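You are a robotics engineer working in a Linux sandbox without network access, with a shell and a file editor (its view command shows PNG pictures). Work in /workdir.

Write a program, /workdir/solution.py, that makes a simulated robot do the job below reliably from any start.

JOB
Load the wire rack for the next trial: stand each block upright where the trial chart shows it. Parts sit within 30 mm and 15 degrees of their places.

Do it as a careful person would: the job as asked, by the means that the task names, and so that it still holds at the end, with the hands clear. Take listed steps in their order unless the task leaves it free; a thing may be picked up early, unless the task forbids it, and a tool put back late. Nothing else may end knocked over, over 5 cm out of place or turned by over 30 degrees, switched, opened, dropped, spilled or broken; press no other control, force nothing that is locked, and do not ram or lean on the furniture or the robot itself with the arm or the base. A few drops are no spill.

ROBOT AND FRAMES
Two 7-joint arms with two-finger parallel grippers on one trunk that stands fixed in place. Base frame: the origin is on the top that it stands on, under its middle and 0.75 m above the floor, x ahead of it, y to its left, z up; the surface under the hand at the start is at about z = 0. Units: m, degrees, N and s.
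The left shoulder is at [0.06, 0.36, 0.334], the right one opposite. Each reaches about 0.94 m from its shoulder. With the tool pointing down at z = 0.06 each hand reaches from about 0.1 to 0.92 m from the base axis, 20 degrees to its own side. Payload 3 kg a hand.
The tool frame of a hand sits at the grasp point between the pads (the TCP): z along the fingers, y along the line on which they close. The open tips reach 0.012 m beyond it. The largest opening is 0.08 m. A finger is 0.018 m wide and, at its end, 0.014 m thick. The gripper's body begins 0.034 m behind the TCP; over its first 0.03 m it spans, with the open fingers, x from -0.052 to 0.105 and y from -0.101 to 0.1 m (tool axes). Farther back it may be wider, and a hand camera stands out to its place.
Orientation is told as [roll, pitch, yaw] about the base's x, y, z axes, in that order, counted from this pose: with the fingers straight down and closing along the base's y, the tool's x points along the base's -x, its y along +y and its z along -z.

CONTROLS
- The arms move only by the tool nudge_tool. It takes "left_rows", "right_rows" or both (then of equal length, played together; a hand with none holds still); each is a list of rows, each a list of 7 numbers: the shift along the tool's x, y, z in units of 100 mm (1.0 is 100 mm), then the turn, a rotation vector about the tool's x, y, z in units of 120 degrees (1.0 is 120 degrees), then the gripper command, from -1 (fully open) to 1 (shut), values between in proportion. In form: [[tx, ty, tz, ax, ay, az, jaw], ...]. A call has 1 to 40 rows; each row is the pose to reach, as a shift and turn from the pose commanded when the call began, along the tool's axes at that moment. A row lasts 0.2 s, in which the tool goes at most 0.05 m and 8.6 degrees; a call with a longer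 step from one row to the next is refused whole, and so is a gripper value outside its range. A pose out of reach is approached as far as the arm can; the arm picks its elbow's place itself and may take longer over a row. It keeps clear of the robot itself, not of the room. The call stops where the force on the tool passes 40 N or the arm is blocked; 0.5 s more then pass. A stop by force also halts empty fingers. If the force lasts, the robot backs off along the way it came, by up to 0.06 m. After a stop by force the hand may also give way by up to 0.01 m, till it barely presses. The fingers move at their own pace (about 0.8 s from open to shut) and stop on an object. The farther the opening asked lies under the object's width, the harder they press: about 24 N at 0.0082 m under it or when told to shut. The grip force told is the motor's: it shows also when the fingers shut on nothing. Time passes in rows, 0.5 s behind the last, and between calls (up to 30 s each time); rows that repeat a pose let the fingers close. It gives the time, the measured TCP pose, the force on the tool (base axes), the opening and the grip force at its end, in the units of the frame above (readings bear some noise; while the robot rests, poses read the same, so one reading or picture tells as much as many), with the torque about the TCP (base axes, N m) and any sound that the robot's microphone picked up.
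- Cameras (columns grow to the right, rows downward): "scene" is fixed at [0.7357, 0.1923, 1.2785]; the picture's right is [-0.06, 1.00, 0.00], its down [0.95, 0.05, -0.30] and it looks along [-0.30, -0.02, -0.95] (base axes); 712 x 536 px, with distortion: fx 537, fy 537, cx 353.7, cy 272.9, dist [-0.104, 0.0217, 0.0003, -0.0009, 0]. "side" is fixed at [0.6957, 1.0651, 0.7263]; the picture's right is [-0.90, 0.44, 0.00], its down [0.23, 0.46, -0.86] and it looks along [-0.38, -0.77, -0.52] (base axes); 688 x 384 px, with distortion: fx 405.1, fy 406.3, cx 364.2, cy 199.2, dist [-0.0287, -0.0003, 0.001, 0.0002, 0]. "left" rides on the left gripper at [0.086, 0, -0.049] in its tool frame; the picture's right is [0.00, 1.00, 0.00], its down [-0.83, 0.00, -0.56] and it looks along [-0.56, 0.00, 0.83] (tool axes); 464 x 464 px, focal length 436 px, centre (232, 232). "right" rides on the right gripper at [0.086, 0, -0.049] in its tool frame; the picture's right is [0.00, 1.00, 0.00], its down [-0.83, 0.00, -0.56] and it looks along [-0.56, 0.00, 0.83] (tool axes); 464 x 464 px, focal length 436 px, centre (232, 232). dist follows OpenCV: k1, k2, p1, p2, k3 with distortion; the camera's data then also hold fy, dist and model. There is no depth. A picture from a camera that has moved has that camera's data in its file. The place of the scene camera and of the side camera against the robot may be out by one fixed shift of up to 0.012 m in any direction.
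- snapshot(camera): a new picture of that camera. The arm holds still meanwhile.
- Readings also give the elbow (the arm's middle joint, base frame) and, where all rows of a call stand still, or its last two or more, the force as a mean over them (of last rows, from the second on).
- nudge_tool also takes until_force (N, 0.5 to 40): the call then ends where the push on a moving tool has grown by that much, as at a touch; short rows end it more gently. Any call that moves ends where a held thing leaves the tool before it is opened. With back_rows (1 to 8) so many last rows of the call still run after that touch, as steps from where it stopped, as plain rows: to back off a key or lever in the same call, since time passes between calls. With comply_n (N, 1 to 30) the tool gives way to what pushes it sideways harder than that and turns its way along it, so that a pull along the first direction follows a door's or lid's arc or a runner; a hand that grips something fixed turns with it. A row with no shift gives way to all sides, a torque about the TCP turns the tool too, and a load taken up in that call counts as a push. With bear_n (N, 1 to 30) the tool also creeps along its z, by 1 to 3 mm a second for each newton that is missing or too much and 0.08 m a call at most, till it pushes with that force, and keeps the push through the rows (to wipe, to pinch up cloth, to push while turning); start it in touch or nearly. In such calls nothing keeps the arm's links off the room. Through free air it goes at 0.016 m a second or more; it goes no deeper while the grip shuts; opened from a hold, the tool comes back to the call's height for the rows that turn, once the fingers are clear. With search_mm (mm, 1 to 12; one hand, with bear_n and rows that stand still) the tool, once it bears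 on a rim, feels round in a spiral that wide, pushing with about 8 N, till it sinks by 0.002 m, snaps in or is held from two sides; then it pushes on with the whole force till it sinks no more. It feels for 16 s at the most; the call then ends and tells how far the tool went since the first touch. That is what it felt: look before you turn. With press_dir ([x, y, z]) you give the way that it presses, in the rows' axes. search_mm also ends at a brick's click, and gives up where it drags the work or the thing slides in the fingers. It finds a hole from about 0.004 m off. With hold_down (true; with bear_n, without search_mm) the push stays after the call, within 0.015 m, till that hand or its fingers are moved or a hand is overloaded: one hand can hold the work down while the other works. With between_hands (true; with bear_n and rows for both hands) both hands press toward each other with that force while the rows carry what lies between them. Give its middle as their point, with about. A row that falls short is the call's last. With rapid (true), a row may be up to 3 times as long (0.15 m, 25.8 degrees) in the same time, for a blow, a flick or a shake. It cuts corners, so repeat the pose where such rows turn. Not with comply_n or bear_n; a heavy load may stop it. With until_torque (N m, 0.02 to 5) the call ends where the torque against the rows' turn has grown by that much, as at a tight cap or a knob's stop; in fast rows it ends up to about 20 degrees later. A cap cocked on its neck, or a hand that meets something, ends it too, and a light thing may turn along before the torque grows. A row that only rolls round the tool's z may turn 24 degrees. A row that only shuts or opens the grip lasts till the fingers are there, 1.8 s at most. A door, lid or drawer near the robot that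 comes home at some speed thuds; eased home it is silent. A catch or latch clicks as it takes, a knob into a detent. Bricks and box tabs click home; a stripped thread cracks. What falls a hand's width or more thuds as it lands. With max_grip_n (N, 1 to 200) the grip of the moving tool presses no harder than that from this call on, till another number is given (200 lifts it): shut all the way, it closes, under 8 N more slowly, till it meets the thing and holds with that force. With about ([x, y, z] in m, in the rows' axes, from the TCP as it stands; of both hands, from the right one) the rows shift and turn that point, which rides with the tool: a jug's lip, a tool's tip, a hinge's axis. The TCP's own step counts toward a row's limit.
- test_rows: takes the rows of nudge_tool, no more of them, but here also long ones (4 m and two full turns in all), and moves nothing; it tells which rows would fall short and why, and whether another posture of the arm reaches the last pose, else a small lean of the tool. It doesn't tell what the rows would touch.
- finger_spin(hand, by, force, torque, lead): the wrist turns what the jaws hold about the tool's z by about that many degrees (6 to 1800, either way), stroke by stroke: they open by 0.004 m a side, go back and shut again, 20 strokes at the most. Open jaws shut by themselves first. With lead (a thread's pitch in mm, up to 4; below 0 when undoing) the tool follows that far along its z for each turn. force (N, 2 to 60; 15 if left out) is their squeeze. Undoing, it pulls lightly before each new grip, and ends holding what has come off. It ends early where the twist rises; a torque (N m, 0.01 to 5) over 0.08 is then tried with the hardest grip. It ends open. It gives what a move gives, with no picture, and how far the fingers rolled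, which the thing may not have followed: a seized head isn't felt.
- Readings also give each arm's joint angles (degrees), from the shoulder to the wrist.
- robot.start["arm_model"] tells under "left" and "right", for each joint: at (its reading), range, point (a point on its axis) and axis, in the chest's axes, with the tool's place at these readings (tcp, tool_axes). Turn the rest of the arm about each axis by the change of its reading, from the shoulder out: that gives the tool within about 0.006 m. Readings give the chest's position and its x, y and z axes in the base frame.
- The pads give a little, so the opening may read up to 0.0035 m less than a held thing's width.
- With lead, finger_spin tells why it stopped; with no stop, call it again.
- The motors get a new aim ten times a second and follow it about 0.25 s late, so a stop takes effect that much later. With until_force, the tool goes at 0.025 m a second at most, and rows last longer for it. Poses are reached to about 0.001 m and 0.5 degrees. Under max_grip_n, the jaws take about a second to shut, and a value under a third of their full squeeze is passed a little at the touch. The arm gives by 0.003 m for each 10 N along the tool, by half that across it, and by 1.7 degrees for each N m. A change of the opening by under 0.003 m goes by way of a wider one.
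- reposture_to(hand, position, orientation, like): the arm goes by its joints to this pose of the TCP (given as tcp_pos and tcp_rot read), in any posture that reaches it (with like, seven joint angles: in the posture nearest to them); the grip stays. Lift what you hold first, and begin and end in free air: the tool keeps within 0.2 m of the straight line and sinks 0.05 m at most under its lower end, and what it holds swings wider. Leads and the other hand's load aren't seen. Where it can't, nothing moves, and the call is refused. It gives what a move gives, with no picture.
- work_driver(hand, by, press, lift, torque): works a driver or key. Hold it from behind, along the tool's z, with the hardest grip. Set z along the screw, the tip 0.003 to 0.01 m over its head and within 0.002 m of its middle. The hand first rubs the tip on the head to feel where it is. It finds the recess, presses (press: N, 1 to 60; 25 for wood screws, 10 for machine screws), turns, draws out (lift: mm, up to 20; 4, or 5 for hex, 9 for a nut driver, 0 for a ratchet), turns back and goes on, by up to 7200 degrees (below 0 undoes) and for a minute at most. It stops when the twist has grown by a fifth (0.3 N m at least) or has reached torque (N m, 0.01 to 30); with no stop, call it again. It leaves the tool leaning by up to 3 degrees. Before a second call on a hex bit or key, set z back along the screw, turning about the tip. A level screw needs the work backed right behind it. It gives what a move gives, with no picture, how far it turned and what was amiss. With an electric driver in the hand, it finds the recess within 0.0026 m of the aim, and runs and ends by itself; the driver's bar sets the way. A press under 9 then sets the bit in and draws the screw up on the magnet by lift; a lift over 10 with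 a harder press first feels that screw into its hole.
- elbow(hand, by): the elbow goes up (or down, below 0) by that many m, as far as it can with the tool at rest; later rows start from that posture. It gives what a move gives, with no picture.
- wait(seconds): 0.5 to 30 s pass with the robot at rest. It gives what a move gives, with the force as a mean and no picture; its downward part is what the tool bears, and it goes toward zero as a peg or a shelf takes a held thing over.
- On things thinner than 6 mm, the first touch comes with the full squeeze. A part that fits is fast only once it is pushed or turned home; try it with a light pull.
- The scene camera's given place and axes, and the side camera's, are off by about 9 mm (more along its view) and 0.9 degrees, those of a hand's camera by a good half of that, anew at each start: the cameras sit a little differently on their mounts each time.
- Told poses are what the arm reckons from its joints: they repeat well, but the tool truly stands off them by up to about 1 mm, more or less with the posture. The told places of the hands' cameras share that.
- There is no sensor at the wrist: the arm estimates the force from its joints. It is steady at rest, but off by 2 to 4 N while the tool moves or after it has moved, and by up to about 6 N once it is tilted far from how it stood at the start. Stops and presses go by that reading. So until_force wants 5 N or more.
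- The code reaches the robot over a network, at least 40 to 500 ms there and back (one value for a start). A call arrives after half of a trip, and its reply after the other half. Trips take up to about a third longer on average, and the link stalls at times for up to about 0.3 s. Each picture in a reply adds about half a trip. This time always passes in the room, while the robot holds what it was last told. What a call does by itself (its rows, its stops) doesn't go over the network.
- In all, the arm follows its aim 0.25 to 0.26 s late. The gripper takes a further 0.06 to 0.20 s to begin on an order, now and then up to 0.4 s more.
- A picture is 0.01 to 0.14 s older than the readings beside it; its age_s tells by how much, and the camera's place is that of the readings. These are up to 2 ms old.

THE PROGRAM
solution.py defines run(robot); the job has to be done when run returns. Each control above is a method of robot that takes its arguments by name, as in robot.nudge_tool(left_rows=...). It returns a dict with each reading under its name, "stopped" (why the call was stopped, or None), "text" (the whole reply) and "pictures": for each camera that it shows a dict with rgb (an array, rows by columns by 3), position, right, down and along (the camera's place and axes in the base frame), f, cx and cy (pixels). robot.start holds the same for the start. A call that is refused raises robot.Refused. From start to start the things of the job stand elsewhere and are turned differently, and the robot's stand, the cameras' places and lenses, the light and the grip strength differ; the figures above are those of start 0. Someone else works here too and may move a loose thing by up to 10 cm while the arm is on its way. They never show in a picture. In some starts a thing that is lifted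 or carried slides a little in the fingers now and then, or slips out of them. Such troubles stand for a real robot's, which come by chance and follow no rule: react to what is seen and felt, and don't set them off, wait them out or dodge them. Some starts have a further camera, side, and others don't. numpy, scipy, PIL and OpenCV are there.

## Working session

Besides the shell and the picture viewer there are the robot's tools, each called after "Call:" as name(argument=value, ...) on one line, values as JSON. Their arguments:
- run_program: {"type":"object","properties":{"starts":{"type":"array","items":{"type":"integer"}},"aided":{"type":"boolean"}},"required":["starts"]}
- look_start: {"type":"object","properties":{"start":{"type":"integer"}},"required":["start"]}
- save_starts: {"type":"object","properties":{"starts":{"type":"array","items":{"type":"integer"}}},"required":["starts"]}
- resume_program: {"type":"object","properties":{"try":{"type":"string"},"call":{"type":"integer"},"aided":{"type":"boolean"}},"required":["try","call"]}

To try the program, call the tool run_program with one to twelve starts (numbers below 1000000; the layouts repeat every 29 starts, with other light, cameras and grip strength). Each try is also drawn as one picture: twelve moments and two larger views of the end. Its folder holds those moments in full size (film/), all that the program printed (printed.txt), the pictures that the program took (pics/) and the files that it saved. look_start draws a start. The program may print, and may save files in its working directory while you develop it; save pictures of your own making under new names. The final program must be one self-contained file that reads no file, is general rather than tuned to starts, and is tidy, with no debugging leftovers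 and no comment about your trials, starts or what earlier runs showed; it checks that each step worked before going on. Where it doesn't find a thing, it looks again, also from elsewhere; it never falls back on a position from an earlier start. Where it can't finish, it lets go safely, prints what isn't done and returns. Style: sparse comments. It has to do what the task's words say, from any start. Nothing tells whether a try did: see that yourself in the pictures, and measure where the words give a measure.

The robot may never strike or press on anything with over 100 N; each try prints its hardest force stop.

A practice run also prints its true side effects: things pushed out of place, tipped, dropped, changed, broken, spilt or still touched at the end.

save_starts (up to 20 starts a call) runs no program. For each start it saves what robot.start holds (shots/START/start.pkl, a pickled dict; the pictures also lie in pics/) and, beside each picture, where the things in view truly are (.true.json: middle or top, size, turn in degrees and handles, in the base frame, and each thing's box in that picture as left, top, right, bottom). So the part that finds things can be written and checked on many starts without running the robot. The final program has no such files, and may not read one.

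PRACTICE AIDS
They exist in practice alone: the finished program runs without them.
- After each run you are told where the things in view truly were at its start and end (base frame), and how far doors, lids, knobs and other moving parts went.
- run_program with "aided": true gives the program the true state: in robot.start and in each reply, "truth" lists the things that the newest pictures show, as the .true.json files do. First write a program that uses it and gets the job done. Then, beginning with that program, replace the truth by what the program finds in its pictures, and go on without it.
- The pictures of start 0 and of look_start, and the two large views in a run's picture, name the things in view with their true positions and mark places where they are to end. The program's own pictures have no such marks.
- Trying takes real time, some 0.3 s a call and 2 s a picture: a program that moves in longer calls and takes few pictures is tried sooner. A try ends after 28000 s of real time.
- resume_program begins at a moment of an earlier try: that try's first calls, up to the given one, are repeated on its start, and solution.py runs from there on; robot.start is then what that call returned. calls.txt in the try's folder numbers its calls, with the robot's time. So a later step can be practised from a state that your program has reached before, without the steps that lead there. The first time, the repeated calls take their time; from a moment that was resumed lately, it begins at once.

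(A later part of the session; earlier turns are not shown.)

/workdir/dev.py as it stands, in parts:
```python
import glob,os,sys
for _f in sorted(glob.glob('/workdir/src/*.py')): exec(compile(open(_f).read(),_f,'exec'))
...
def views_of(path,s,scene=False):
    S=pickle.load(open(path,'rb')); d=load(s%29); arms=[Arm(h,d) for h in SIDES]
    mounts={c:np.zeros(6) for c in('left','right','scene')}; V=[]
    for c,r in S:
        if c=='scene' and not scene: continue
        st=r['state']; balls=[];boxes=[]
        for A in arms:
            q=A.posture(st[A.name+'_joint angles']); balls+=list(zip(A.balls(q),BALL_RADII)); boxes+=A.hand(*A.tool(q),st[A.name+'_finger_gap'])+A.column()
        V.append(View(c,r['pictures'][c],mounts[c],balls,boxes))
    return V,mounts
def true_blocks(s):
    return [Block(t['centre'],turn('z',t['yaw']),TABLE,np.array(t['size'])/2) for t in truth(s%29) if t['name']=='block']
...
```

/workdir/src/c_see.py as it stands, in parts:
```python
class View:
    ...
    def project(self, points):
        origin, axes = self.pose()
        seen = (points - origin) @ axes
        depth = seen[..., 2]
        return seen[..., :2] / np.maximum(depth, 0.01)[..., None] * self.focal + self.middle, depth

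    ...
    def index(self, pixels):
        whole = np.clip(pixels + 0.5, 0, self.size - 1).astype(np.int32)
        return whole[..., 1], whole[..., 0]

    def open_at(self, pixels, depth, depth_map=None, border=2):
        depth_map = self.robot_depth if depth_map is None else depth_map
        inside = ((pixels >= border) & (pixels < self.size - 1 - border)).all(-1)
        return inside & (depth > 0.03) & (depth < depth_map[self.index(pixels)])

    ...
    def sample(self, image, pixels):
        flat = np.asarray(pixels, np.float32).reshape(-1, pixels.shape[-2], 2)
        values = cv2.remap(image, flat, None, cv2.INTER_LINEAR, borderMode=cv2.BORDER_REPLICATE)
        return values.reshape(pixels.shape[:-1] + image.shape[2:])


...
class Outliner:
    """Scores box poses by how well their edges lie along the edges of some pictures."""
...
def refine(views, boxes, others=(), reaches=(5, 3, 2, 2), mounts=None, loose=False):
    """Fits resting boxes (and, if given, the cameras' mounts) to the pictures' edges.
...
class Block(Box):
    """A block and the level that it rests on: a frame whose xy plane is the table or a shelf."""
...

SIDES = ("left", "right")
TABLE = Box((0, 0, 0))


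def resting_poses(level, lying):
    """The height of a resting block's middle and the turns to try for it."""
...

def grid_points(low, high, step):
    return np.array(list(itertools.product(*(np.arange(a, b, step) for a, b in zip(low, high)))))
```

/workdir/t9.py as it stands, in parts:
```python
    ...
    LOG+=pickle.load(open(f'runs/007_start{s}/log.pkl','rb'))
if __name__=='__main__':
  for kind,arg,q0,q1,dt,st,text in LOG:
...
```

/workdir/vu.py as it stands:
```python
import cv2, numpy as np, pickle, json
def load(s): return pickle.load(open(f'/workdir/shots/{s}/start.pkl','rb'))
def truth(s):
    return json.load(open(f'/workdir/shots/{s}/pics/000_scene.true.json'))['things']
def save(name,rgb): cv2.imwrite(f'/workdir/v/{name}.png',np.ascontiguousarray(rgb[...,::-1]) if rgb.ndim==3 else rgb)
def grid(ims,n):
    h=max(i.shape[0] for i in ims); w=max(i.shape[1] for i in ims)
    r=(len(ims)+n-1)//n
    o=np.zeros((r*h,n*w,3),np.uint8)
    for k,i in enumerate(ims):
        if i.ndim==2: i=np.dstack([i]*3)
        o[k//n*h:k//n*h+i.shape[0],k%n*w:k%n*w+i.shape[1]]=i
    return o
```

```bash
cd /workdir && cat > src/a_geo.py <<'EOF'
"""Loads the wire rack with the blocks as the trial chart shows them."""
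import itertools

import cv2
import numpy as np
from scipy.ndimage import map_coordinates
from scipy.optimize import linear_sum_assignment
from scipy.spatial.transform import Rotation

SIDES = ("left", "right")
UP = np.array([0.0, 0.0, 1.0])
TOOL_DOWN = np.diag([-1.0, 1.0, -1.0])
BLOCK_HALF = np.array([0.0275, 0.0275, 0.0515])
CORNERS = np.array(list(itertools.product((-1, 1), repeat=3)), float)
EDGES = np.array([(a, b) for a, b in itertools.combinations(range(8), 2) if a ^ b in (1, 2, 4)])
EDGE_SIDES = (CORNERS[EDGES[:, 0]] + CORNERS[EDGES[:, 1]]) / 2
RANDOM = np.random.default_rng(0)


# ---------------------------------------------------------------- geometry

def dot(a, b):
    return np.einsum("...i,...i->...", a, b)


def norm(v):
    return np.sqrt(dot(v, v))


def unit(v):
    return v / (norm(v)[..., None] + 1e-12)


def turn(axes, degrees):
    return Rotation.from_euler(axes, degrees, degrees=True).as_matrix()


def from_rotvec(v):
    return Rotation.from_rotvec(v.reshape(-1, 3)).as_matrix().reshape(v.shape + (3,))


def to_rotvec(R):
    return Rotation.from_matrix(R.reshape(-1, 3, 3)).as_rotvec().reshape(R.shape[:-1])


def rotate(R, v):
    return np.einsum("...ij,...j->...i", R, v)


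def inverse(R):
    return np.swapaxes(R, -1, -2)


def angle_between(a, b):
    return np.degrees(np.arccos(np.clip(dot(unit(a), unit(b)), -1, 1)))


def grid_points(low, high, step):
    return np.array(list(itertools.product(*(np.arange(a, b, step) for a, b in zip(low, high)))))


class Box:
    def __init__(self, centre, axes=np.eye(3), half=BLOCK_HALF):
        self.centre = np.array(centre, float)
        self.axes = np.array(axes, float)
        self.half = np.array(half, float)

    def corners(self):
        return self.world(CORNERS * self.half)

    def world(self, local):
        return self.centre + np.asarray(local) @ self.axes.T

    def local(self, world):
        return (np.asarray(world) - self.centre) @ self.axes

    def part(self, low, high):
        low, high = np.array(low), np.array(high)
        return Box(self.world((low + high) / 2), self.axes, abs(high - low) / 2)

    def carried(self, p, R):
        """This box, given in a frame at (p, R), in the frame outside."""
        return Box(p + R @ self.centre, R @ self.axes, self.half)

    def seen_from(self, p, R):
        return Box((self.centre - p) @ R, R.T @ self.axes, self.half)

    def distance(self, points):
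        beyond = abs(self.local(points)) - self.half
        return norm(np.maximum(beyond, 0)) + np.minimum(beyond.max(-1), 0)


TABLE = Box((0, 0, 0))


def span(low, high):
    return TABLE.part(low, high)


def box_gap(c1, R1, h1, c2, R2, h2):
    """Widest separating-axis gap between pairs of boxes; below 0 where they overlap."""
    R = inverse(R1) @ R2
    t = rotate(inverse(R1), c2 - c1)
    A = abs(R)
    gap = np.maximum((abs(t) - h1 - rotate(A, h2)).max(-1),
                     (abs(rotate(inverse(R), t)) - h2 - rotate(inverse(A), h1)).max(-1))
    i, j = [1, 2, 0], [2, 0, 1]
    reach = (h1[..., i, None] * A[..., j, :] + h1[..., j, None] * A[..., i, :]
             + h2[..., None, i] * A[..., j] + h2[..., None, j] * A[..., i])
    apart = abs(t[..., j, None] * R[..., i, :] - t[..., i, None] * R[..., j, :]) - reach
    length = np.sqrt(np.maximum(1 - R * R, 1e-4))
    return np.maximum(gap, np.where(length > 0.05, apart / length, -1).max((-1, -2)))


def gap_between(a, b):
    return float(box_gap(a.centre, a.axes, a.half, b.centre, b.axes, b.half))


def swept_gaps(parts, P, R, obstacles, enough=0.03):
    """The least gap between boxes that ride on the poses (P, R) and some obstacles, for each pose."""
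    (c1, R1, h1), (c2, R2, h2) = ([np.array(v) for v in zip(*((b.centre, b.axes, b.half) for b in boxes))]
                                  for boxes in (parts, obstacles))
    shape, P, R = P.shape[:-1], P.reshape(-1, 3), R.reshape(-1, 3, 3)
    centres = P[:, None] + rotate(R[:, None], c1)
    near = np.stack([box.distance(centres) for box in obstacles], -1) < norm(h1)[:, None] + enough
    pose, part, other = np.nonzero(near)
    gaps = np.full(len(P), enough)
    np.minimum.at(gaps, pose, box_gap(centres[pose, part], R[pose] @ R1[part], h1[part],
                                      c2[other], R2[other], h2[other]))
    return gaps.reshape(shape)


EOF
cat > src/b_arm.py <<'EOF'
# ---------------------------------------------------------------- the robot's body

UPPER, FORE, CROOK, WRIST, TOOL = 0.316, 0.384, 0.0825, 0.088, 0.207
CHAIN = [(0, 0, 0), (0, -1, 0), (0, 1, UPPER), (CROOK, 1, 0), (-CROOK, -1, FORE), (0, 1, 0), (WRIST, 1, 0)]
# link, centre in that link's frame, radius
LINK_BALLS = np.array([
    (0, 0, -0.04, -0.08, 0.062), (1, 0, 0, 0.06, 0.068), (1, 0, 0, -0.06, 0.068), (1, 0, -0.08, 0.035, 0.066),
    (1, 0, -0.15, 0, 0.064), (2, 0, 0, -0.10, 0.062), (2, 0.035, 0.025, -0.055, 0.062), (2, 0.0825, 0.055, 0, 0.06),
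    (3, 0, 0, 0.055, 0.06), (3, -0.04, 0.045, 0.03, 0.062), (3, -0.0825, 0.10, 0, 0.061),
    (4, 0, 0, -0.225, 0.06), (4, 0, 0.045, -0.18, 0.05), (4, 0, 0.075, -0.135, 0.038),
    (4, 0, 0.085, -0.09, 0.038), (4, 0, 0.088, -0.045, 0.042), (4, 0, 0.08, 0, 0.056),
    (5, 0, 0, -0.02, 0.053), (5, 0, 0, 0.015, 0.052), (5, 0.045, 0.015, 0.005, 0.052),
    (5, 0.088, 0.05, 0, 0.05), (5, 0.088, 0.015, 0, 0.05), (5, 0.088, -0.015, 0, 0.048),
    (5, 0.088, -0.045, 0, 0.047), (5, 0.088, -0.075, 0, 0.046)])
BALL_LINKS, BALL_RADII = LINK_BALLS[:, 0].astype(int), LINK_BALLS[:, 4]
SHOULDER_BALLS, WRIST_BALLS = 5, 15
HAND_BALLS = np.array([(0, y, z, 0.031) for y in (-0.08, -0.04, 0, 0.04, 0.08) for z in (-0.052, -0.086)]
                      + [(0, y, z, 0.02) for y in (-0.046, 0.046) for z in (-0.002, -0.022)]
                      + [(-0.033, 0, -0.067, 0.031), (0.05, 0, -0.072, 0.026), (0.086, 0, -0.057, 0.029)])
HAND_BOXES = [span((-0.023, -0.101, -0.104), (0.023, 0.101, -0.034)),
              span((-0.052, -0.017, -0.088), (-0.02, 0.017, -0.047)),
              span((0.02, -0.014, -0.095), (0.06, 0.014, -0.055)),
              span((0.06, -0.016, -0.078), (0.106, 0.016, -0.038))]
STAND = [span((-0.11, -0.04, 0), (0.075, 0.04, 0.115)),
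         Box((-0.125, 0, 0.52), turn("y", -17), (0.03, 0.022, 0.45))]
CAMERA_AT = np.array([0.086, 0, -0.049])
CAMERA_AXES = turn("y", -34.1) @ np.array([[0, -1, 0], [1, 0, 0], [0, 0, 1.0]])
OPEN = 0.08


def finger_boxes(opening):
    return [span((-wide, s * opening / 2, start), (wide, s * (opening / 2 + thick), end)) for s in (-1, 1)
            for wide, thick, start, end in ((0.009, 0.015, -0.008, 0.012), (0.01, 0.021, -0.02, -0.008),
                                            (0.011, 0.026, -0.034, -0.02))]


class Arm:
    """Kinematics of one arm. Postures are in radians, with the same signs for both arms."""

    def __init__(self, name, start):
        self.name = name
        self.side = 1 if name == "left" else -1
        model = start["arm_model"][name]
        self.shoulder = np.array(start["chest position"]) + model["point"][0]
        self.signs = np.array([-self.side, 1, -self.side, -1, -self.side, -1, -self.side])
        limits = self.posture(np.array(model["range"]).T)
        self.low, self.high = limits.min(0), limits.max(0)
        self.high[3], self.low[5] = np.radians([-30, 38])  # short of a straight elbow and a folded wrist
        self.ball_centres = LINK_BALLS[:, 1:4].copy()
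        self.ball_centres[np.arange(len(LINK_BALLS)), np.where(BALL_LINKS % 2, 2, 1)] *= -self.side
        self.boxes = HAND_BOXES + [span((-0.033, 0, -0.142), (0.033, self.side * 0.092, -0.104))]
        self.hand_balls = np.vstack([HAND_BALLS, (0, self.side * 0.064, -0.123, 0.038)])
        x, y, _ = self.shoulder
        self.column = [span((x - 0.07, y - 0.07, 0), (x + 0.07, y + 0.07, 0.15)),
                       span((x - 0.16, y - 0.098, 0), (x + 0.02, y + 0.098, 0.1)),
                       span((x - 0.055, y - 0.055, 0.15), (x + 0.055, y + 0.055, 0.21))]

    def posture(self, reading):
        return np.radians(np.asarray(reading) * self.signs + [0, 0, 0, 0, 0, 180, 0])

    def frames(self, q):
        """Origins and axes of the seven links and the tool, for an array of postures."""
        origins, axes = np.empty(q.shape[:-1] + (8, 3)), np.empty(q.shape[:-1] + (8, 3, 3))
        (x, y, z), p = np.eye(3), self.shoulder
        cos, sin = np.cos(q)[..., None], np.sin(q)[..., None]
        for i, (ahead, twist, along) in enumerate(CHAIN):
            if twist:
                y, z = twist * z, -twist * y
            if ahead or along:
                p = p + ahead * x + along * z
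            x, y = cos[..., i, :] * x + sin[..., i, :] * y, cos[..., i, :] * y - sin[..., i, :] * x
            origins[..., i, :], axes[..., i, :, 0], axes[..., i, :, 1], axes[..., i, :, 2] = p, x, y, z
        origins[..., 7, :], axes[..., 7, :, :] = p + TOOL * z, axes[..., 6, :, :] * (-1, -1, 1)
        return origins, axes

    def tool(self, q):
        origins, axes = self.frames(q)
        return origins[..., 7, :], axes[..., 7, :, :]

    def elbow_height(self, q):
        return self.frames(q)[0][..., 3, 2]

    def balls(self, origins, axes):
        return np.concatenate([origins[..., k, None, :] + self.ball_centres[BALL_LINKS == k] @ inverse(axes[..., k, :, :])
                               for k in range(6)], -2)

    def hand(self, opening):
        return self.boxes + finger_boxes(opening)

    def slack(self, q):
        return (np.minimum(q - self.low, self.high - q) * (1, 1, 1, 2.5, 1, 1.3, 1)).min(-1)

    def postures(self, p, R, count=60):
        """Every way to hold the tool at a pose, sampled along the last joint."""
        q7 = np.linspace(self.low[6], self.high[6], count)
        x6, y6 = np.outer(np.sin(q7), R[:, 1]) - np.outer(np.cos(q7), R[:, 0]), -R[:, 2]
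        z6 = np.cross(x6, y6)
        V = p - TOOL * R[:, 2] - WRIST * x6 - self.shoulder
        a, b = np.hypot(UPPER, CROOK), np.hypot(FORE, CROOK)
        found = []
        with np.errstate(invalid="ignore"):
            q4 = (np.arccos((a * a + b * b - dot(V, V)) / (2 * a * b)) - np.pi
                  - np.arctan(CROOK / UPPER) - np.arctan(CROOK / FORE))
            c, s = np.cos(q4)[:, None], np.sin(q4)[:, None]
            vx, vy = CROOK * (c - 1) + UPPER * s, FORE - CROOK * s + UPPER * c
            for branch in (1, -1):
                q6 = np.arctan2(dot(V, x6), V @ y6) + branch * np.arccos(vy[:, 0] / np.hypot(dot(V, x6), V @ y6))
                y4 = np.sin(q6)[:, None] * x6 + np.cos(q6)[:, None] * y6
                x4 = (V - vy * y4) / vx
                z4 = np.cross(x4, y4)
                x3, z3 = c * x4 - s * y4, s * x4 + c * y4
                found += [np.stack([np.arctan2(m * z3[:, 1], m * z3[:, 0]), m * np.arccos(z3[:, 2]),
                                    np.arctan2(-m * z4[:, 2], -m * x3[:, 2]), q4,
                                    np.arctan2(dot(z6, x4), dot(z6, z4)), q6 % (2 * np.pi), q7], -1) for m in (1, -1)]
            found = np.concatenate(found)
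            return found[self.slack(found) > 0]

    def step(self, q, p, R, wish=0):
        """The least change of the joints toward a pose, as the arm's own control takes it, and the tool's miss."""
        origins, axes = self.frames(q)
        z = axes[:, :7, :, 2]
        J = np.concatenate([np.cross(z, origins[:, 7:] - origins[:, :7]), z], -1)
        twist = R @ inverse(axes[:, 7])
        miss = np.concatenate([p - origins[:, 7], (twist - inverse(twist))[:, [2, 0, 1], [1, 2, 0]] / 2], -1)
        wish = np.broadcast_to(wish, q.shape)
        push = np.linalg.solve(inverse(J) @ J + 1e-6 * np.eye(6), (miss - rotate(inverse(J), wish))[..., None])
        return q + wish + rotate(J, push[..., 0])

    def follow(self, q, P, R):
        """The postures along tool paths (paths by steps), and where the joints would have to jump."""
        track = [q]
        for t in range(P.shape[1]):
            track.append(self.step(self.step(track[-1], P[:, t], R[:, t]), P[:, t], R[:, t]))
        track = np.stack(track, 1)
        return track[:, 1:], abs(np.diff(track, axis=1)).max(-1) > 0.24


EOF
python - <<'EOF'
s=open('/workdir/src/c_see.py').read()
s=s.replace('''SIDES = ("left", "right")
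TABLE = Box((0, 0, 0))


''','')
s=s[:s.index('def grid_points')]
open('/workdir/src/c_see.py','w').write('# ---------------------------------------------------------------- seeing boxes\n\n'+s)
s=open('/workdir/dev.py').read()
s=s.replace("import glob,os,sys","import glob,os,sys,time").replace("A.balls(q)","A.balls(*A.frames(q))").replace("A.hand(*A.tool(q),st[A.name+'_finger_gap'])+A.column()","[b.carried(*A.tool(q)) for b in A.hand(st[A.name+'_finger_gap'])]+A.column")
open('/workdir/dev.py','w').write(s)
EOF
cat > src/e_plan.py <<'EOF'
# ---------------------------------------------------------------- planning moves

class Room:
    """What an arm has to keep clear of: boxes, and a grid of the distances to them and to the other arm."""
    LOW, STEP, SHAPE, FAR = np.array([-0.4, -1.0, -0.025]), 0.0125, (112, 168, 84), 0.13

    def __init__(self, boxes, balls=(), base=None):
        self.boxes = list(boxes) + (base.boxes if base else [span((-2, -2, -1), (2, 2, 0))])
        self.ticks = [low + self.STEP * np.arange(n) for low, n in zip(self.LOW, self.SHAPE)]
        self.grid = np.array(base.grid if base else np.broadcast_to(np.minimum(self.ticks[2], self.FAR), self.SHAPE),
                             np.float32)
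        for box, radius in [(b, 0) for b in boxes] + [(Box(c, half=(0, 0, 0)), r) for c, r in balls]:
            reach = abs(box.axes) @ box.half + radius + self.FAR
            cells = tuple(slice(*np.searchsorted(t, (c - r, c + r))) for t, c, r in zip(self.ticks, box.centre, reach))
            x, y, z = np.ix_(*((t[k] - c).astype(np.float32) for t, k, c in zip(self.ticks, cells, box.centre)))
            square = sum(np.maximum(abs(a * x + b * y + c * z) - h, 0) ** 2
                         for (a, b, c), h in zip(box.axes.T.tolist(), box.half.tolist()))
            np.minimum(self.grid[cells], np.sqrt(square) - radius, out=self.grid[cells])

    def distance(self, points):
        cells = ((points - self.LOW) / self.STEP).reshape(-1, 3).T
        return map_coordinates(self.grid, cells, order=1, mode="nearest").reshape(points.shape[:-1])


class Mover:
    """An arm in a room, with or without a load (a box in the tool's frame)."""

    def __init__(self, arm, room, load=None):
        self.arm, self.room, self.load = arm, room, load
        self.hand = arm.hand_balls
        if load is not None:
            centres = load.world(CORNERS * (0.011, 0.011, 0.033))
            self.hand = np.vstack([self.hand, np.column_stack([np.vstack([centres, load.centre]), [0.027] * 8 + [0.038]])])

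    def ease(self, q, with_hand=True):
        """How much room each posture has, in units of the least that is needed."""
        origins, axes = self.arm.frames(q)
        links = self.arm.balls(origins, axes)
        hand = origins[..., 7, None, :] + self.hand[:, :3] @ inverse(axes[..., 7, :, :])
        spare = (self.room.distance(links[..., 3:, :]) - BALL_RADII[3:]).min(-1)
        if with_hand:
            spare = np.minimum(spare, (self.room.distance(hand) - self.hand[:, 3]).min(-1))
        near, far = links[..., :SHOULDER_BALLS, :], np.concatenate([links[..., WRIST_BALLS:, :], hand], -2)
        apart = np.sqrt(abs(dot(near, near)[..., None] + dot(far, far)[..., None, :] - 2 * near @ inverse(far)))
        own = (apart - BALL_RADII[:SHOULDER_BALLS, None] - np.r_[BALL_RADII[WRIST_BALLS:], self.hand[:, 3]]).min((-1, -2))
        return np.minimum(np.minimum(spare / 0.011, own / 0.015), self.arm.slack(q) / np.radians(6))

    def ease_along(self, q, P, R):
        """The least ease of the links on tool paths whose gaps round the hand are known, and the last postures."""
        track, jumps = self.arm.follow(q, P, R)
        return np.where(jumps.any(1), 0, self.ease(track, False).min(1)), track[:, -1]


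def strain(ease):
    return 4 / np.maximum(ease, 0.1) ** 2


class Goal:
    """Tool paths that lead from free air to where the work is, and the postures from which they succeed."""

    def __init__(self, mover, P, R, costs=None, most=700):
        """P and R run from the work outward."""
        self.P, self.R = P, R
        self.costs = np.zeros(len(P)) if costs is None else costs
        shared = P.shape[1] > 1
        first = mover.arm.postures(P[0, 0], R[0, 0]) if shared and len(P) else None
        found = [first if shared else mover.arm.postures(p[0], r[0], 24) for p, r in zip(P, R)]
        q = np.vstack(found + [np.zeros((0, 7))])
        which = np.repeat(np.arange(len(P)), [len(f) for f in found])
        keep = RANDOM.permutation(np.flatnonzero(mover.ease(q, False) >= 1))[:most]
        q, which = q[keep], which[keep]
        ease, q = mover.ease_along(q, P[which], R[which])
        ease = np.where(mover.ease(q) >= 1.6, ease, 0)
        good = ease >= 1.05
        self.q, self.which = q[good], which[good]
        self.effort = strain(ease[good]) + self.costs[self.which] + awkwardness(mover.arm, self.q)

    def __bool__(self):
        return len(self.q) > 0


def awkwardness(arm, q):
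    return np.maximum(0.5 - arm.elbow_height(q), 0) * 3


def ways_out(p, R, up, sheltered, count):
    """Random tool paths away from a grip pose: upward, or first backward from under a shelf."""
    side = unit(R[:, 1] - (R[:, 1] @ up) * up)
    back = np.cross(up, side)
    lean = np.degrees(np.arctan2(-R[:, 2] @ back, -R[:, 2] @ up))
    if sheltered and lean < 0:
        side, back, lean = -side, -back, -lean
    # back, aside, up, share of the lean taken back, swing
    low, high = np.array([[(0.06, 0, 0.016, 0, 0), (0.10, -0.07, 0.02, 0, -15), (0.11, -0.14, 0.03, 0.1, -35)],
                          [(0.07, 0, 0.03, 0.35, 0), (0.15, 0.07, 0.08, 0.9, 15), (0.19, 0.14, 0.17, 1.1, 35)]]
                         if sheltered else
                         [[(0, 0, 0.045, 0, 0), (-0.01, -0.01, 0.085, 0, -8), (-0.03, -0.05, 0.13, 0, -25)],
                          [(0.004, 0, 0.05, 0.15, 0), (0.04, 0.01, 0.12, 0.7, 8), (0.1, 0.05, 0.19, 1.1, 25)]])
    shares = np.clip(RANDOM.random((count, 1, 5)) + RANDOM.normal(0, 0.15, (count, 3, 5)), 0, 1)
    keys = np.concatenate([np.tile([[0] * 5, [0, 0, 0.014, 0, 0]], (count, 1, 1)), low + shares * (high - low)], 1)
    knots, steps = [0, 1, 6, 11, 16], np.arange(17)
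    keys = np.array([np.interp(steps, knots, row) for row in np.eye(5)]).T @ keys
    swing, untilt = np.radians(keys[..., 4:]), np.radians(keys[..., 3:4] * lean)
    return p + keys[..., :3] @ np.array([back, side, up]), from_rotvec(swing * up) @ from_rotvec(untilt * side) @ R


def hand_room(mover, P, R, block, opening):
    """For paths from a block outward, the room round the hand, empty and loaded, in units of what is needed."""
    needed = np.interp(np.arange(P.shape[1]), [0, 3, 12], [0.004, 0.005, 0.014])
    boxes = [b for b in mover.room.boxes if b.distance(block.centre) < 0.45]
    hand = mover.arm.hand(opening)
    gaps = swept_gaps(hand, P, R, boxes)
    if P.shape[1] > 1:
        gaps[:, 1:] = np.minimum(gaps[:, 1:], swept_gaps([mover.load], P[:, 1:], R[:, 1:], boxes))
    brushes = swept_gaps(hand, P, R, [block], 0.01).min(1) < min(0.004, opening / 2 - block.half[0] - 0.001)
    return np.where(brushes, 0, (gaps / needed).min(1))


def station(mover, p, R, block, opening, sheltered, in_view=False, count=40):
    """The ways to and from a grip pose on a resting block."""
    if hand_room(mover, p[None, None], R[None, None], block, opening)[0] < 1:
        return None
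    if not (mover.ease(mover.arm.postures(p, R), False) > 1.05).any():
        return None
    P, Rs = ways_out(p, R, block.level.axes[:, 2], sheltered, 5 * count)
    eye = P[:, -1] + Rs[:, -1] @ CAMERA_AT
    off = angle_between(block.centre - eye, Rs[:, -1] @ CAMERA_AXES[:, 2])
    outer = P[:, -1, None] + mover.hand[:, :3] @ inverse(Rs[:, -1])
    free = (mover.room.distance(outer) - mover.hand[:, 3]).min(1) > 0.018
    keep = np.flatnonzero(free & (off < (15 if in_view else 180)))[:count]
    if not len(keep):
        return None
    P, Rs, off = P[keep], Rs[keep], off[keep]
    room = hand_room(mover, P, Rs, block, opening)
    good = room >= 1
    costs = strain(room) / 2 + 2 * norm(P[:, -1] - p) + 0.3 * (off > 18)
    return Goal(mover, P[good], Rs[good], costs[good], 18 * count) or None


class Node:
    def __init__(self, q, parent=None, track=None, cost=0.0, which=-1, swivel=False):
        self.q, self.parent, self.track, self.cost, self.which, self.swivel = q, parent, track, cost, which, swivel

    def legs(self):
        return self.parent.legs() + [self] if self.parent else []


def reach_out(mover, parents, targets, which, needed):
    """Leads the tool the way of straight joint moves toward some postures, as far as it can go."""
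    arm, starts = mover.arm, np.array([n.q for n in parents])
    P, R = arm.tool(starts[:, None] + np.linspace(0, 1, 9)[:, None] * (targets - starts)[:, None])
    turns = norm(to_rotvec(inverse(R[:, :-1]) @ R[:, 1:])).max(1)
    counts = np.ceil(np.max([norm(np.diff(P, axis=1)).max(1) * 8 / 0.04, turns * 8 / 0.125,
                             abs(targets - starts).max(1) / 0.13], 0) + 1e-6).astype(int)
    tracks, prices = np.zeros((len(starts), counts.max(), 7)), np.zeros((len(starts), counts.max()))
    q, done, live, at = starts.copy(), np.zeros(len(starts), int), np.arange(len(starts)), P[:, 0]
    for t in range(counts.max()):
        p, R = arm.tool(starts[live] + ((t + 1) / counts[live])[:, None] * (targets - starts)[live])
        new = arm.step(arm.step(q[live], p, R), p, R)
        ease = mover.ease(new)
        length = norm(new - q[live]) + 3 * norm(p - at[live])
        tilt = 0 if mover.load is None else 1 - R[:, 2] @ mover.load.axes[:, 2]
        prices[live, t] = length * (0.6 + strain(ease) + tilt)
        fine = (ease >= needed) & (abs(new - q[live]).max(1) < 0.22)
        live = live[fine]
        q[live], at[live], tracks[live, t], done[live] = new[fine], p[fine], new[fine], t + 1
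        live = live[counts[live] > t + 1]
        if not len(live):
            break
    whole = done == counts
    done = np.where(whole, done, done - 2)
    return [Node(track[n - 1], parent, track[:n], parent.cost + 0.3 + price[:n].sum(), k if ok else -1)
            for parent, track, price, n, ok, k in zip(parents, tracks, prices, done, whole, which) if ok or n > 2]


def swivel(mover, parents, needed):
    """Swings the elbow up and down with the tool at rest."""
    arm, nodes = mover.arm, []
    parents = [n for n in parents for _ in (1, -1)]
    q, way = np.array([n.q for n in parents]), np.tile([1, -1], len(parents) // 2)
    p, R = arm.tool(q)
    start = height = arm.elbow_height(q)
    live, track = np.ones(len(q), bool), []
    for t in range(24):
        rise = (arm.elbow_height(q[:, None] + 1e-3 * np.eye(7)) - height[:, None]) / 1e-3
        q = arm.step(q + 0.08 * unit(arm.step(q, p, R, unit(rise) * way[:, None]) - arm.step(q, p, R)), p, R)
        height, before = arm.elbow_height(q), height
        live &= (mover.ease(q) >= needed) & ((height - before) * way > 0.0016)
        track.append(q)
        if t % 2:
            nodes += [Node(q[i], parents[i], np.array(track)[:, i], parents[i].cost + 1 + 0.05 * t, parents[i].which, True)
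                      for i in np.flatnonzero(live & (abs(height - start) > 0.012))]
        if not live.any():
            break
    return nodes


def draw_by(costs, spread, count):
    odds = np.exp((costs.min() - costs) / spread)
    return RANDOM.choice(len(costs), count, p=odds / odds.sum())


def route(mover, q, goal, rounds=24, width=70):
    """Searches a tree of moves for the cheapest one into a goal. Returns its last node, or None."""
    arm = mover.arm
    needed = min(1.5, float(mover.ease(q)) - 0.15)
    nodes, best, best_cost, spare_rounds = [Node(q)], None, np.inf, 2
    to_go = [(norm(goal.q - q) * 1.5 + goal.effort).min()]
    for lap in range(rounds):
        picks = draw_by(np.array([n.cost for n in nodes]) + 1.5 * np.array(to_go), 0.7 + 0.15 * lap, width)
        parents = [nodes[i] for i in picks]
        starts = np.array([n.q for n in parents])
        aims = np.array([draw_by(norm(goal.q - s) * 1.5 + goal.effort, 0.4 + 0.06 * lap, 1)[0] for s in starts])
        stray = RANDOM.random(width) < 0.5
        detour = starts + RANDOM.uniform(0, 0.7, (width, 1)) * (goal.q[aims] - starts)
        detour += RANDOM.normal(0, 1, (width, 7)) * RANDOM.uniform(0.1, 0.4 + 0.03 * lap, (width, 1))
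        for i in np.flatnonzero(stray & (RANDOM.random(width) < 0.6))[:, None]:
            p, R = arm.tool(detour[i])
            for _ in range(2):
                detour[i] = arm.step(detour[i], p + (0, 0, 0.05), R)
                p = p + (0, 0, 0.05)
        targets = np.where(stray[:, None], np.clip(detour, arm.low + 0.25, arm.high - 0.25), goal.q[aims])
        new = reach_out(mover, parents, targets, np.where(stray, -1, goal.which[aims]), needed)
        arrived = sorted((n for n in new if n.which >= 0), key=lambda n: n.cost)[:8]
        if arrived or not lap:
            new += swivel(mover, arrived + nodes[:1] * (not lap), needed)
        there = [n for n in new if n.which >= 0]
        if there:
            which, ends = np.array([n.which for n in there]), np.array([n.q for n in there])
            ease = mover.ease_along(ends, goal.P[which, ::-1], goal.R[which, ::-1])[0]
            costs = np.array([n.cost for n in there]) + strain(ease) + goal.costs[which] + awkwardness(arm, ends)
            costs[ease < 1] = np.inf
            if costs.min() < best_cost:
                best, best_cost = there[costs.argmin()], costs.min()
        if best:
            spare_rounds -= 1
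            if spare_rounds < 0:
                break
        nodes += new
        to_go += [(norm(goal.q - n.q) * 1.5 + goal.effort).min() for n in new]
    return best


EOF
cat > src/d_rack.py <<'EOF'
# ---------------------------------------------------------------- the rack

# Measures of the rack in its own frame: x to the back, y to the robot's left, z up the posts.
RACK_MIDDLE, RACK_LEAN = 0.24, 3.9
FLOORS = (0.174, -0.029, -0.234)
FRONT, BACK, POST, RAIL, WALL = -0.063, 0.064, 0.25, 0.229, 0.063
SLOT_DEPTH = -0.003


class Rack(Box):
    def __init__(self, x, y, yaw):
        super().__init__((x, y, RACK_MIDDLE), turn("yz", (RACK_LEAN, yaw)))
        self.yaw = yaw
        self.shelves = [Box(self.world((0, 0, z)), self.axes) for z in FLOORS]

    def boxes(self):
        parts = [self.part((-0.065, s * (POST - 0.004), -0.244), (-0.056, s * (POST + 0.004), 0.244)) for s in (-1, 1)]
        for shelf in self.shelves:
            parts += [shelf.part((FRONT - 0.002, -POST, -0.005), (FRONT + 0.002, POST, 0)),
                      shelf.part((FRONT, -RAIL, -0.003), (BACK, RAIL, 0)),
                      shelf.part((BACK - 0.007, -RAIL, 0), (BACK + 0.003, RAIL, WALL + 0.003))]
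            parts += [shelf.part((FRONT, s * (RAIL - 0.003), WALL - 0.004), (BACK, s * POST, WALL + 0.004)) for s in (-1, 1)]
        return parts

    def furniture(self):
        """The monitors behind and beside the rack, with room to spare."""
        floor = Box((*self.centre[:2], 0), turn("z", self.yaw))
        return [floor.part((0.185, -0.26, 0.1), (0.4, 0.38, 0.54)), floor.part((0.14, -0.08, 0), (0.4, 0.2, 0.1)),
                floor.part((-0.55, 0.66, 0), (0.15, 0.95, 0.58))]


EOF
cat > t11.py <<'EOF'
from dev import *
d=load(0); arms={h:Arm(h,d) for h in SIDES}
def grip(block,lean,k=0):
    A=block.axes@turn('z',90*k); x,z=np.interp(lean,[0,50,60],[0,-0.010,-0.012]),np.interp(lean,[0,50],[0.022,0.018])
    return block.centre+A@(x,0,block.half[2]-z),A@turn('y',-lean)@TOOL_DOWN
def slot(rack,row,y,yaw):
    s=rack.shelves[row]; return Block(s.world((SLOT_DEPTH,y,BLOCK_HALF[2])),s.axes@turn('z',yaw),s)
def park(A):
    Q=A.postures(np.array([0.3,A.side*0.52,0.66]),TOOL_DOWN,200); return Q[abs(Q[:,[2,4]]).sum(1).argmin()]
def idle_balls(A,q):
    p,R=A.tool(q); return list(zip(A.balls(*A.frames(q)),BALL_RADII))+list(zip(p+A.hand_balls[:,:3]@R.T,A.hand_balls[:,3]))
def base_room(rack): return Room(rack.boxes()+rack.furniture()+STAND+arms['left'].column+arms['right'].column+[span((-1,-2,0),(-0.25,2,0.5))])
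if __name__=='__main__':
  for y0 in (0.001,0.151,0.201,0.301,0.401):
    rack=Rack(0.523,y0,0.7); t=time.time(); base=base_room(rack); t0=time.time()-t
    for row in (1,2):
      for col in range(4):
        ys=0.141*np.array([1,1/3,-1/3,-1]); out=f'{y0} r{row} y={y0+ys[col]:.2f} '
        for h in SIDES:
            A=arms[h]; O=arms[SIDES[h=='left']]
            room=Room([slot(rack,row,ys[c],[5,0,0,-5][c]) for c in range(4) if c!=col],idle_balls(O,park(O)),base)
            b=slot(rack,row,ys[col],[5,0,0,-5][col]); out+='| '+h[0]
            for lean in (50,55,60):
                p,R=grip(b,lean); M=Mover(A,room,b.seen_from(p,R)); t=time.time()
                g=station(M,p,R,b,0.064,True)
                out+=f' {len(g.q):3d}/{g.effort.min():.1f}' if g else '    -   '
        print(out)
    print(t0)
EOF
time python t11.py
```

```text
0.001 r1 y=0.14 | l    -       -       -   | r    -       -       -   
0.001 r1 y=0.05 | l    -    102/3.5 149/1.9| r    -    131/3.3 246/1.9
0.001 r1 y=-0.05 | l    -     92/3.2 326/1.8| r    -    183/3.2 175/1.8
0.001 r1 y=-0.14 | l    -       -       -   | r    -       -       -   
0.001 r2 y=0.14 | l    -       -       -   | r    -       -       -   
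0.001 r2 y=0.05 | l    -    114/3.2  44/2.2| r    -      2/5.0    -   
0.001 r2 y=-0.05 | l    -     12/3.6    -   | r    -    120/3.0  12/2.2
0.001 r2 y=-0.14 | l    -       -       -   | r    -       -       -   
0.02470254898071289
0.151 r1 y=0.29 | l    -       -       -   | r    -       -       -   
0.151 r1 y=0.20 | l    -     74/3.1 106/2.1| r    -    129/3.3 434/1.8
0.151 r1 y=0.10 | l    -    137/3.4 135/1.8| r    -    164/3.8 420/1.8
0.151 r1 y=0.01 | l    -       -       -   | r    -       -       -   
0.151 r2 y=0.29 | l    -       -       -   | r    -       -       -   
0.151 r2 y=0.20 | l    -     18/3.4   5/2.6| r    -     48/3.0    -   
0.151 r2 y=0.10 | l    -     84/3.2  22/1.9| r    -     25/4.1    -   
0.151 r2 y=0.01 | l    -       -       -   | r    -       -       -   
0.010497093200683594
0.201 r1 y=0.34 | l    -       -       -   | r    -       -       -   
0.201 r1 y=0.25 | l    -     10/3.5  76/2.2| r    -     84/3.3 464/1.8
0.201 r1 y=0.15 | l    -     96/3.1 152/1.8| r    -    148/3.5 487/1.8
0.201 r1 y=0.06 | l    -       -       -   | r    -       -       -   
0.201 r2 y=0.34 | l    -       -       -   | r    -       -       -   
0.201 r2 y=0.25 | l    -      3/3.3    -   | r    -     29/3.3  57/2.3
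0.201 r2 y=0.15 | l    -     17/2.9  24/1.8| r    -     63/3.0   1/5.9
0.201 r2 y=0.06 | l    -       -       -   | r    -       -       -   
0.01045846939086914
0.301 r1 y=0.44 | l    -       -       -   | r    -       -       -   
0.301 r1 y=0.35 | l    -       -     47/2.0| r    -     69/3.3 135/1.9
0.301 r1 y=0.25 | l    -      8/3.5  72/2.0| r    -    109/3.6 348/1.8
0.301 r1 y=0.16 | l    -       -       -   | r    -       -       -   
0.301 r2 y=0.44 | l    -       -       -   | r    -       -       -   
0.301 r2 y=0.35 | l    -       -       -   | r    -     16/3.5  60/1.9
0.301 r2 y=0.25 | l    -       -       -   | r    -     54/3.0  33/2.5
0.301 r2 y=0.16 | l    -       -       -   | r    -       -       -   
0.01276087760925293
0.401 r1 y=0.54 | l    -       -       -   | r    -       -       -   
0.401 r1 y=0.45 | l    -     39/3.9 128/1.8| r    -       -       -   
0.401 r1 y=0.35 | l    -       -     64/1.9| r    -     50/3.5 118/2.0
0.401 r1 y=0.26 | l    -       -       -   | r    -       -       -   
0.401 r2 y=0.54 | l    -       -       -   | r    -       -       -   
0.401 r2 y=0.45 | l    -     40/3.7    -   | r    -       -       -   
0.401 r2 y=0.35 | l    -       -       -   | r    -     28/3.3  36/2.2
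0.401 r2 y=0.26 | l    -       -       -   | r    -       -       -   
0.012497901916503906
real	0m14.105s
user	0m13.045s
sys	0m1.056s
```

```bash
cd /workdir && cat > t12.py <<'EOF'
from t11 import *
rack=Rack(0.523,0.001,0.7); base=base_room(rack); A=arms['right']; ys=0.141*np.array([1,1/3,-1/3,-1])
for row in (1,2):
  for col in (0,3,1):
    room=Room([slot(rack,row,ys[c],[5,0,0,-5][c]) for c in range(4) if c!=col],[],base)
    b=slot(rack,row,ys[col],[5,0,0,-5][col])
    for lean in (55,60):
        p,R=grip(b,lean); out=[]
        for i,h in enumerate(A.hand(0.064)):
            g=[gap_between(h.carried(p,R),o) for o in room.boxes]; j=int(np.argmin(g))
            if g[j]<0.013: out.append((i,j,round(g[j]*1000,1)))
        print(row,col,lean,out)
EOF
python t12.py
```

```text
1 0 55 [(0, 0, 2.8), (6, 0, 10.9), (7, 0, 5.9)]
1 0 60 [(0, 0, 3.8), (6, 0, 10.9), (7, 0, 5.9)]
1 3 55 [(0, 2, 2.8), (9, 2, 10.9), (10, 2, 5.9)]
1 3 60 [(0, 2, 3.8), (9, 2, 10.9), (10, 2, 5.9)]
1 1 55 [(0, 0, 9.5), (7, 1, 8.5), (9, 0, 11.2), (10, 0, 6.2)]
1 1 60 [(0, 0, 10.9), (7, 1, 8.5), (9, 0, 11.2), (10, 0, 6.2)]
2 0 55 [(0, 0, 2.8), (6, 0, 10.9), (7, 0, 5.9)]
2 0 60 [(0, 0, 3.8), (6, 0, 10.9), (7, 0, 5.9)]
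2 3 55 [(0, 2, 2.8), (9, 2, 10.9), (10, 2, 5.9)]
2 3 60 [(0, 2, 3.8), (9, 2, 10.9), (10, 2, 5.9)]
2 1 55 [(0, 0, 9.5), (7, 1, 8.5), (9, 0, 11.2), (10, 0, 6.2)]
2 1 60 [(0, 0, 10.9), (7, 1, 8.5), (9, 0, 11.2), (10, 0, 6.2)]
```

```bash
cd /workdir && cat > t12.py <<'EOF'
from t11 import *
for y0 in (0.001,0.151,0.201,0.301,0.401):
    rack=Rack(0.523,y0,0.7); base=base_room(rack)
    for row in (1,2):
      for m in (1,-1):
       for y,yaw in ((0.141,5),(0.137,0),(0.134,-5)):
        out=f'{y0} r{row} y={y0+m*y:.2f} {yaw:2d}'
        for h in SIDES:
            A=arms[h]; O=arms[SIDES[h=='left']]
            room=Room([],idle_balls(O,park(O)),base)
            b=slot(rack,row,m*y,m*yaw); out+='| '+h[0]
            for lean in (53,57,61):
                p,R=grip(b,lean); M=Mover(A,room,b.seen_from(p,R)); t=time.time()
                g=station(M,p,R,b,0.064,True)
                out+=f' {len(g.q):3d}/{g.effort.min():.1f}' if g else '    -   '
        if row==2 or yaw==5: print(out)
EOF
time python t12.py
```

```text
0.001 r1 y=0.14  5| l    -    103/2.2  97/1.5| r    -    470/2.2 471/1.6
0.001 r1 y=-0.14  5| l    -    246/2.3 509/1.6| r    -    135/2.3 112/1.6
0.001 r2 y=0.14  5| l   4/5.5  31/2.2  23/1.5| r   4/5.3   6/4.0    -   
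0.001 r2 y=0.14  0| l   8/5.4  32/2.5  53/2.1| r  33/5.1    -       -   
0.001 r2 y=0.14 -5| l    -       -       -   | r    -       -       -   
0.001 r2 y=-0.14  5| l  19/5.3    -       -   | r  16/5.0  17/2.6  21/1.7
0.001 r2 y=-0.14  0| l  39/4.8    -       -   | r  18/5.2  27/2.6  27/2.5
0.001 r2 y=-0.13 -5| l    -       -       -   | r    -       -       -   
0.151 r1 y=0.29  5| l    -     19/3.5  37/2.4| r    -    182/2.3 317/1.6
0.151 r1 y=0.01  5| l    -    175/2.3 163/1.6| r    -    322/2.3 255/1.6
0.151 r2 y=0.29  5| l    -      3/2.7    -   | r  12/5.3  93/2.2  20/2.0
0.151 r2 y=0.29  0| l    -       -       -   | r   5/5.7  81/2.6  32/2.2
0.151 r2 y=0.29 -5| l    -       -       -   | r    -       -       -   
0.151 r2 y=0.01  5| l  88/5.2  90/2.2  11/1.6| r   9/5.6    -       -   
0.151 r2 y=0.01  0| l   4/5.6  31/2.5  18/2.2| r   2/5.4   2/3.3   4/2.8
0.151 r2 y=0.02 -5| l    -       -       -   | r    -       -       -   
0.201 r1 y=0.34  5| l    -     19/3.4  27/2.5| r    -    135/2.4 170/1.6
0.201 r1 y=0.06  5| l    -    194/2.5 144/1.6| r    -    252/2.3 323/1.6
0.201 r2 y=0.34  5| l    -       -       -   | r  27/5.0  73/2.3  50/1.7
0.201 r2 y=0.34  0| l    -       -       -   | r   5/5.1  29/2.7  38/2.5
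0.201 r2 y=0.34 -5| l    -       -       -   | r    -       -       -   
0.201 r2 y=0.06  5| l    -     24/2.2  23/2.0| r   8/5.3    -       -   
0.201 r2 y=0.06  0| l  20/5.3  77/2.5  10/2.4| r  23/5.4   1/5.2    -   
0.201 r2 y=0.07 -5| l    -       -       -   | r    -       -       -   
0.301 r1 y=0.44  5| l    -     45/2.7  52/2.0| r    -       -       -   
0.301 r1 y=0.16  5| l    -    135/2.3 173/1.8| r    -    258/2.2 362/1.5
0.301 r2 y=0.44  5| l    -       -       -   | r    -       -       -   
0.301 r2 y=0.44  0| l  12/5.4    -       -   | r    -       -       -   
0.301 r2 y=0.43 -5| l    -       -       -   | r    -       -       -   
0.301 r2 y=0.16  5| l   6/5.7  24/3.4   7/2.8| r  21/5.5  39/2.2    -   
0.301 r2 y=0.16  0| l  16/5.1  35/2.6  13/2.2| r  28/4.8  35/2.8   1/5.8
0.301 r2 y=0.17 -5| l    -       -       -   | r    -       -       -   
0.401 r1 y=0.54  5| l    -    119/2.4 169/1.6| r    -       -       -   
0.401 r1 y=0.26  5| l    -     21/3.3  64/2.2| r    -    158/2.3 342/1.6
0.401 r2 y=0.54  5| l  71/5.3 154/2.2 128/2.1| r    -       -       -   
0.401 r2 y=0.54  0| l 146/4.9 114/2.6 143/1.9| r    -       -       -   
0.401 r2 y=0.54 -5| l    -       -       -   | r    -       -       -   
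0.401 r2 y=0.26  5| l    -       -       -   | r  27/5.2  70/2.1  38/2.2
0.401 r2 y=0.26  0| l    -       -       -   | r   4/5.3  95/2.6  29/2.7
0.401 r2 y=0.27 -5| l    -       -       -   | r    -       -       -   
real	0m27.776s
user	0m26.073s
sys	0m1.892s
```

```bash
cd /workdir && cat > t12.py <<'EOF'
from t11 import *
import t11,dev
np.set_printoptions(precision=0)
for y0,y,yaw in ((0.301,0.137,0),(0.301,0.141,5),(0.401,0.047,0),(0.401,0.047,-6)):
    rack=Rack(0.523,y0,0.7); base=base_room(rack); A=arms['left']; O=arms['right']
    room=Room([],idle_balls(O,park(O)),base)
    for depth in (-0.003,-0.012):
        t11.SLOT_DEPTH=depth
        b=slot(rack,2,y,yaw)
        for lean in (46,49,52,55):
            p,R=grip(b,lean); M=Mover(A,room,b.seen_from(p,R)); t=time.time()
            g=station(M,p,R,b,0.064,True,count=100); t1=time.time()-t
            if g:
                t=time.time(); n=route(M,park(A),g)
                print(y0,y,yaw,depth,lean,len(g.q),g.effort.min().round(1),round(t1,2),np.degrees(g.q[g.effort.argmin()]),'route',round(time.time()-t,1),n and (round(n.cost,1),[(len(l.track),l.swivel) for l in n.legs()]))
EOF
time python t12.py
```

```text
0.301 0.137 0 -0.003 55 44 4.8 0.27 [ 107.  -22.  -75. -160.  -88.  141.  119.] route 0.5 (np.float64(10.9), [(5, False), (8, False), (9, False), (8, False), (16, True)])
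0.301 0.137 0 -0.012 52 65 3.0 0.53 [-101.   30.  130. -163.  -71.  138.  100.] route 1.3 None
0.301 0.137 0 -0.012 55 42 4.5 0.33 [ -88.   43.  130. -160.  -55.  117.  108.] route 0.2 (np.float64(6.5), [(7, False), (8, False), (16, True)])
0.401 0.047 0 -0.003 55 84 3.2 0.32 [ 100.  -30.  -73. -164.  -84.  129.  126.] route 0.9 None
0.401 0.047 0 -0.012 52 65 2.7 0.59 [-109.   42.  111. -167.  -72.  135.   76.] route 0.7 (np.float64(8.6), [(10, False), (14, False), (16, True)])
0.401 0.047 0 -0.012 55 122 3.3 0.46 [  90.  -34.  -51. -158.  -46.  127.   99.] route 0.3 (np.float64(7.6), [(11, False), (6, False), (8, False), (18, True)])
0.401 0.047 -6 -0.003 55 162 3.2 0.41 [ -82.   20.  112. -165. -107.  128.  140.] route 0.3 (np.float64(8.4), [(4, False), (6, False), (11, False), (13, False)])
0.401 0.047 -6 -0.012 52 218 3.0 0.6 [ -91.   31.  131. -164.  -68.  117.  131.] route 0.3 (np.float64(7.9), [(13, False), (11, False), (8, False)])
0.401 0.047 -6 -0.012 55 168 1.9 0.47 [ -93.   25.  127. -164.  -65.  137.  114.] route 0.2 (np.float64(6.3), [(3, False), (5, False), (12, False)])
real	0m10.125s
user	0m9.242s
sys	0m1.076s
```

```bash
cd /workdir && cat >> src/d_rack.py <<'EOF'
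# ends, radius and weight of the rods that show best; the two posts come first
RODS = [((-0.0604, s * POST, -0.235), (-0.0604, s * POST, 0.24), 0.004, 1.5) for s in (-1, 1)]
RODS += [((FRONT, -POST, z - 0.003), (FRONT, POST, z - 0.003), 0.0015, 1) for z in FLOORS]
RODS += [((BACK, -0.2, z + WALL), (BACK, 0.2, z + WALL), 0.0025, 0.7) for z in FLOORS]
ROD_ENDS, ROD_RADII, ROD_WEIGHTS = np.array([r[:2] for r in RODS]), *np.array([r[2:] for r in RODS]).T


class RodFinder:
    """Scores straight rods by how well their two outlines lie along the edges of some pictures."""

    def __init__(self, views, blur, known=()):
        self.layers = Outliner(views, blur, known).layers

    def score(self, ends, radii, marks=16):
        """The summed fit of each rod, and the amount of it in view."""
        run = ends[..., 1:, :] - ends[..., :1, :]
        points = ends[..., :1, :] + np.linspace(0.03, 0.97, marks)[:, None] * run
        total, shown = 0, 0
        for view, grain, depth_map in self.layers:
            pixels, depth = view.project(points)
            normal = unit(view.project(points + 0.002 * run)[0] - pixels)[..., ::-1] * (1, -1)
            across = normal * (radii[..., None] * view.focal[0] / np.maximum(depth, 0.05))[..., None]
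            g = (view.sample(grain, pixels + across) + view.sample(grain, pixels - across)) / 2
            seen = view.open_at(pixels, depth, depth_map)
            nx, ny = normal[..., 0], normal[..., 1]
            total = total + (seen * (g[..., 0] * (nx * nx - ny * ny) + g[..., 1] * 2 * nx * ny)).mean(-1)
            shown = shown + seen.mean(-1)
        return total, shown

    def fit(self, places):
        ends = np.array([Rack(*place).world(ROD_ENDS) for place in places])
        total, shown = self.score(ends, ROD_RADII)
        return total @ ROD_WEIGHTS / (shown @ ROD_WEIGHTS + 1)

    def settle(self, place, steps):
        for step in steps:
            places = place + grid_points((-1, -1, -1), (2, 2, 2), 1) * (step, step, 200 * step)
            scores = self.fit(places)
            place = places[scores.argmax()]
        return place, scores.max()


def find_rack(views):
    """Looks for two posts at the right distance, then fits the whole rack. Returns it with its score."""
    coarse = RodFinder(views, 1.8)
    spots = grid_points((0.34, -0.6), (0.66, 0.95), 0.005)
    post = Rack(0, 0, 0).world(ROD_ENDS[0]) + (0.0604, POST, 0)
    total, shown = coarse.score(post + np.pad(spots, ((0, 0), (0, 1)))[:, None], ROD_RADII[:1], 10)
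    merit, posts = total / (shown + 0.5), []
    for _ in range(60):
        posts.append(spots[merit.argmax()])
        merit[norm(spots - posts[-1]) < 0.012] = -1
    places = [(*(post + turn("z", yaw)[:2, :2] @ (0.0604, side * POST)), yaw)
              for post in posts for side in (-1, 1) for yaw in range(-16, 17, 2)]
    best = np.argsort(-coarse.fit(places))[:8]
    place, _ = max((coarse.settle(places[i], (0.004, 0.004, 0.002)) for i in best), key=lambda found: found[1])
    place, score = RodFinder(views, 0.7).settle(place, (0.002, 0.001, 0.001, 0.0005, 0.0005))
    return Rack(*place), score


EOF
cat > t13.py <<'EOF'
from dev import *
Y={0:.201,9:.001,13:.051,5:.301,3:.001,11:.401}
for s in Y:
    V,M=views_of(f'runs/006_start{s}/shots.pkl',s)
    r,sc=find_rack(V); print(s,'uncal',r.centre,r.yaw,round(sc,3))
    T=[t for t in true_blocks(s) if t.centre[2]<0.1]
    refine(V,T,reaches=(9,8,7,6,5,4,3,2,2),mounts={k:M[k] for k in SIDES}); t=time.time()
    r,sc=find_rack(V); print(s,Y[s],r.centre,r.yaw,round(sc,3),time.time()-t, RodFinder(V,0.7).fit([(0.523,Y[s]+d,0.7) for d in (0.01,0.05,0.2)]))
EOF
python t13.py
```

```text
0 uncal [0.5224 0.2045 0.24  ] 1.6 0.38
0 0.201 [0.5214 0.2015 0.24  ] 0.5000000000000001 0.49 1.8004539012908936 [0.336  0.156  0.0641]
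9 uncal [0.5239 0.0065 0.24  ] 0.7000000000000001 0.436
9 0.001 [0.5231 0.0013 0.24  ] 0.7999999999999999 0.524 1.6008169651031494 [0.3333 0.2201 0.0824]
13 uncal [0.5261 0.0453 0.24  ] 0.1999999999999999 0.392
13 0.051 [0.5239 0.051  0.24  ] 0.6000000000000001 0.457 1.553516149520874 [0.3    0.1789 0.0704]
5 uncal [0.5214 0.295  0.24  ] -0.30000000000000004 0.386
5 0.301 [0.5231 0.301  0.24  ] 0.4999999999999999 0.472 1.559880018234253 [0.3466 0.2213 0.1012]
3 uncal [ 0.5232 -0.0042  0.24  ] 3.4000000000000004 0.319
3 0.001 [0.5236 0.0005 0.24  ] 2.0 0.482 1.6801385879516602 [0.1763 0.2406 0.0593]
11 uncal [0.5204 0.4    0.24  ] 1.2000000000000002 0.358
11 0.401 [0.5226 0.3985 0.24  ] 0.5999999999999999 0.495 1.5737557411193848 [0.3237 0.2452 0.1148]
```

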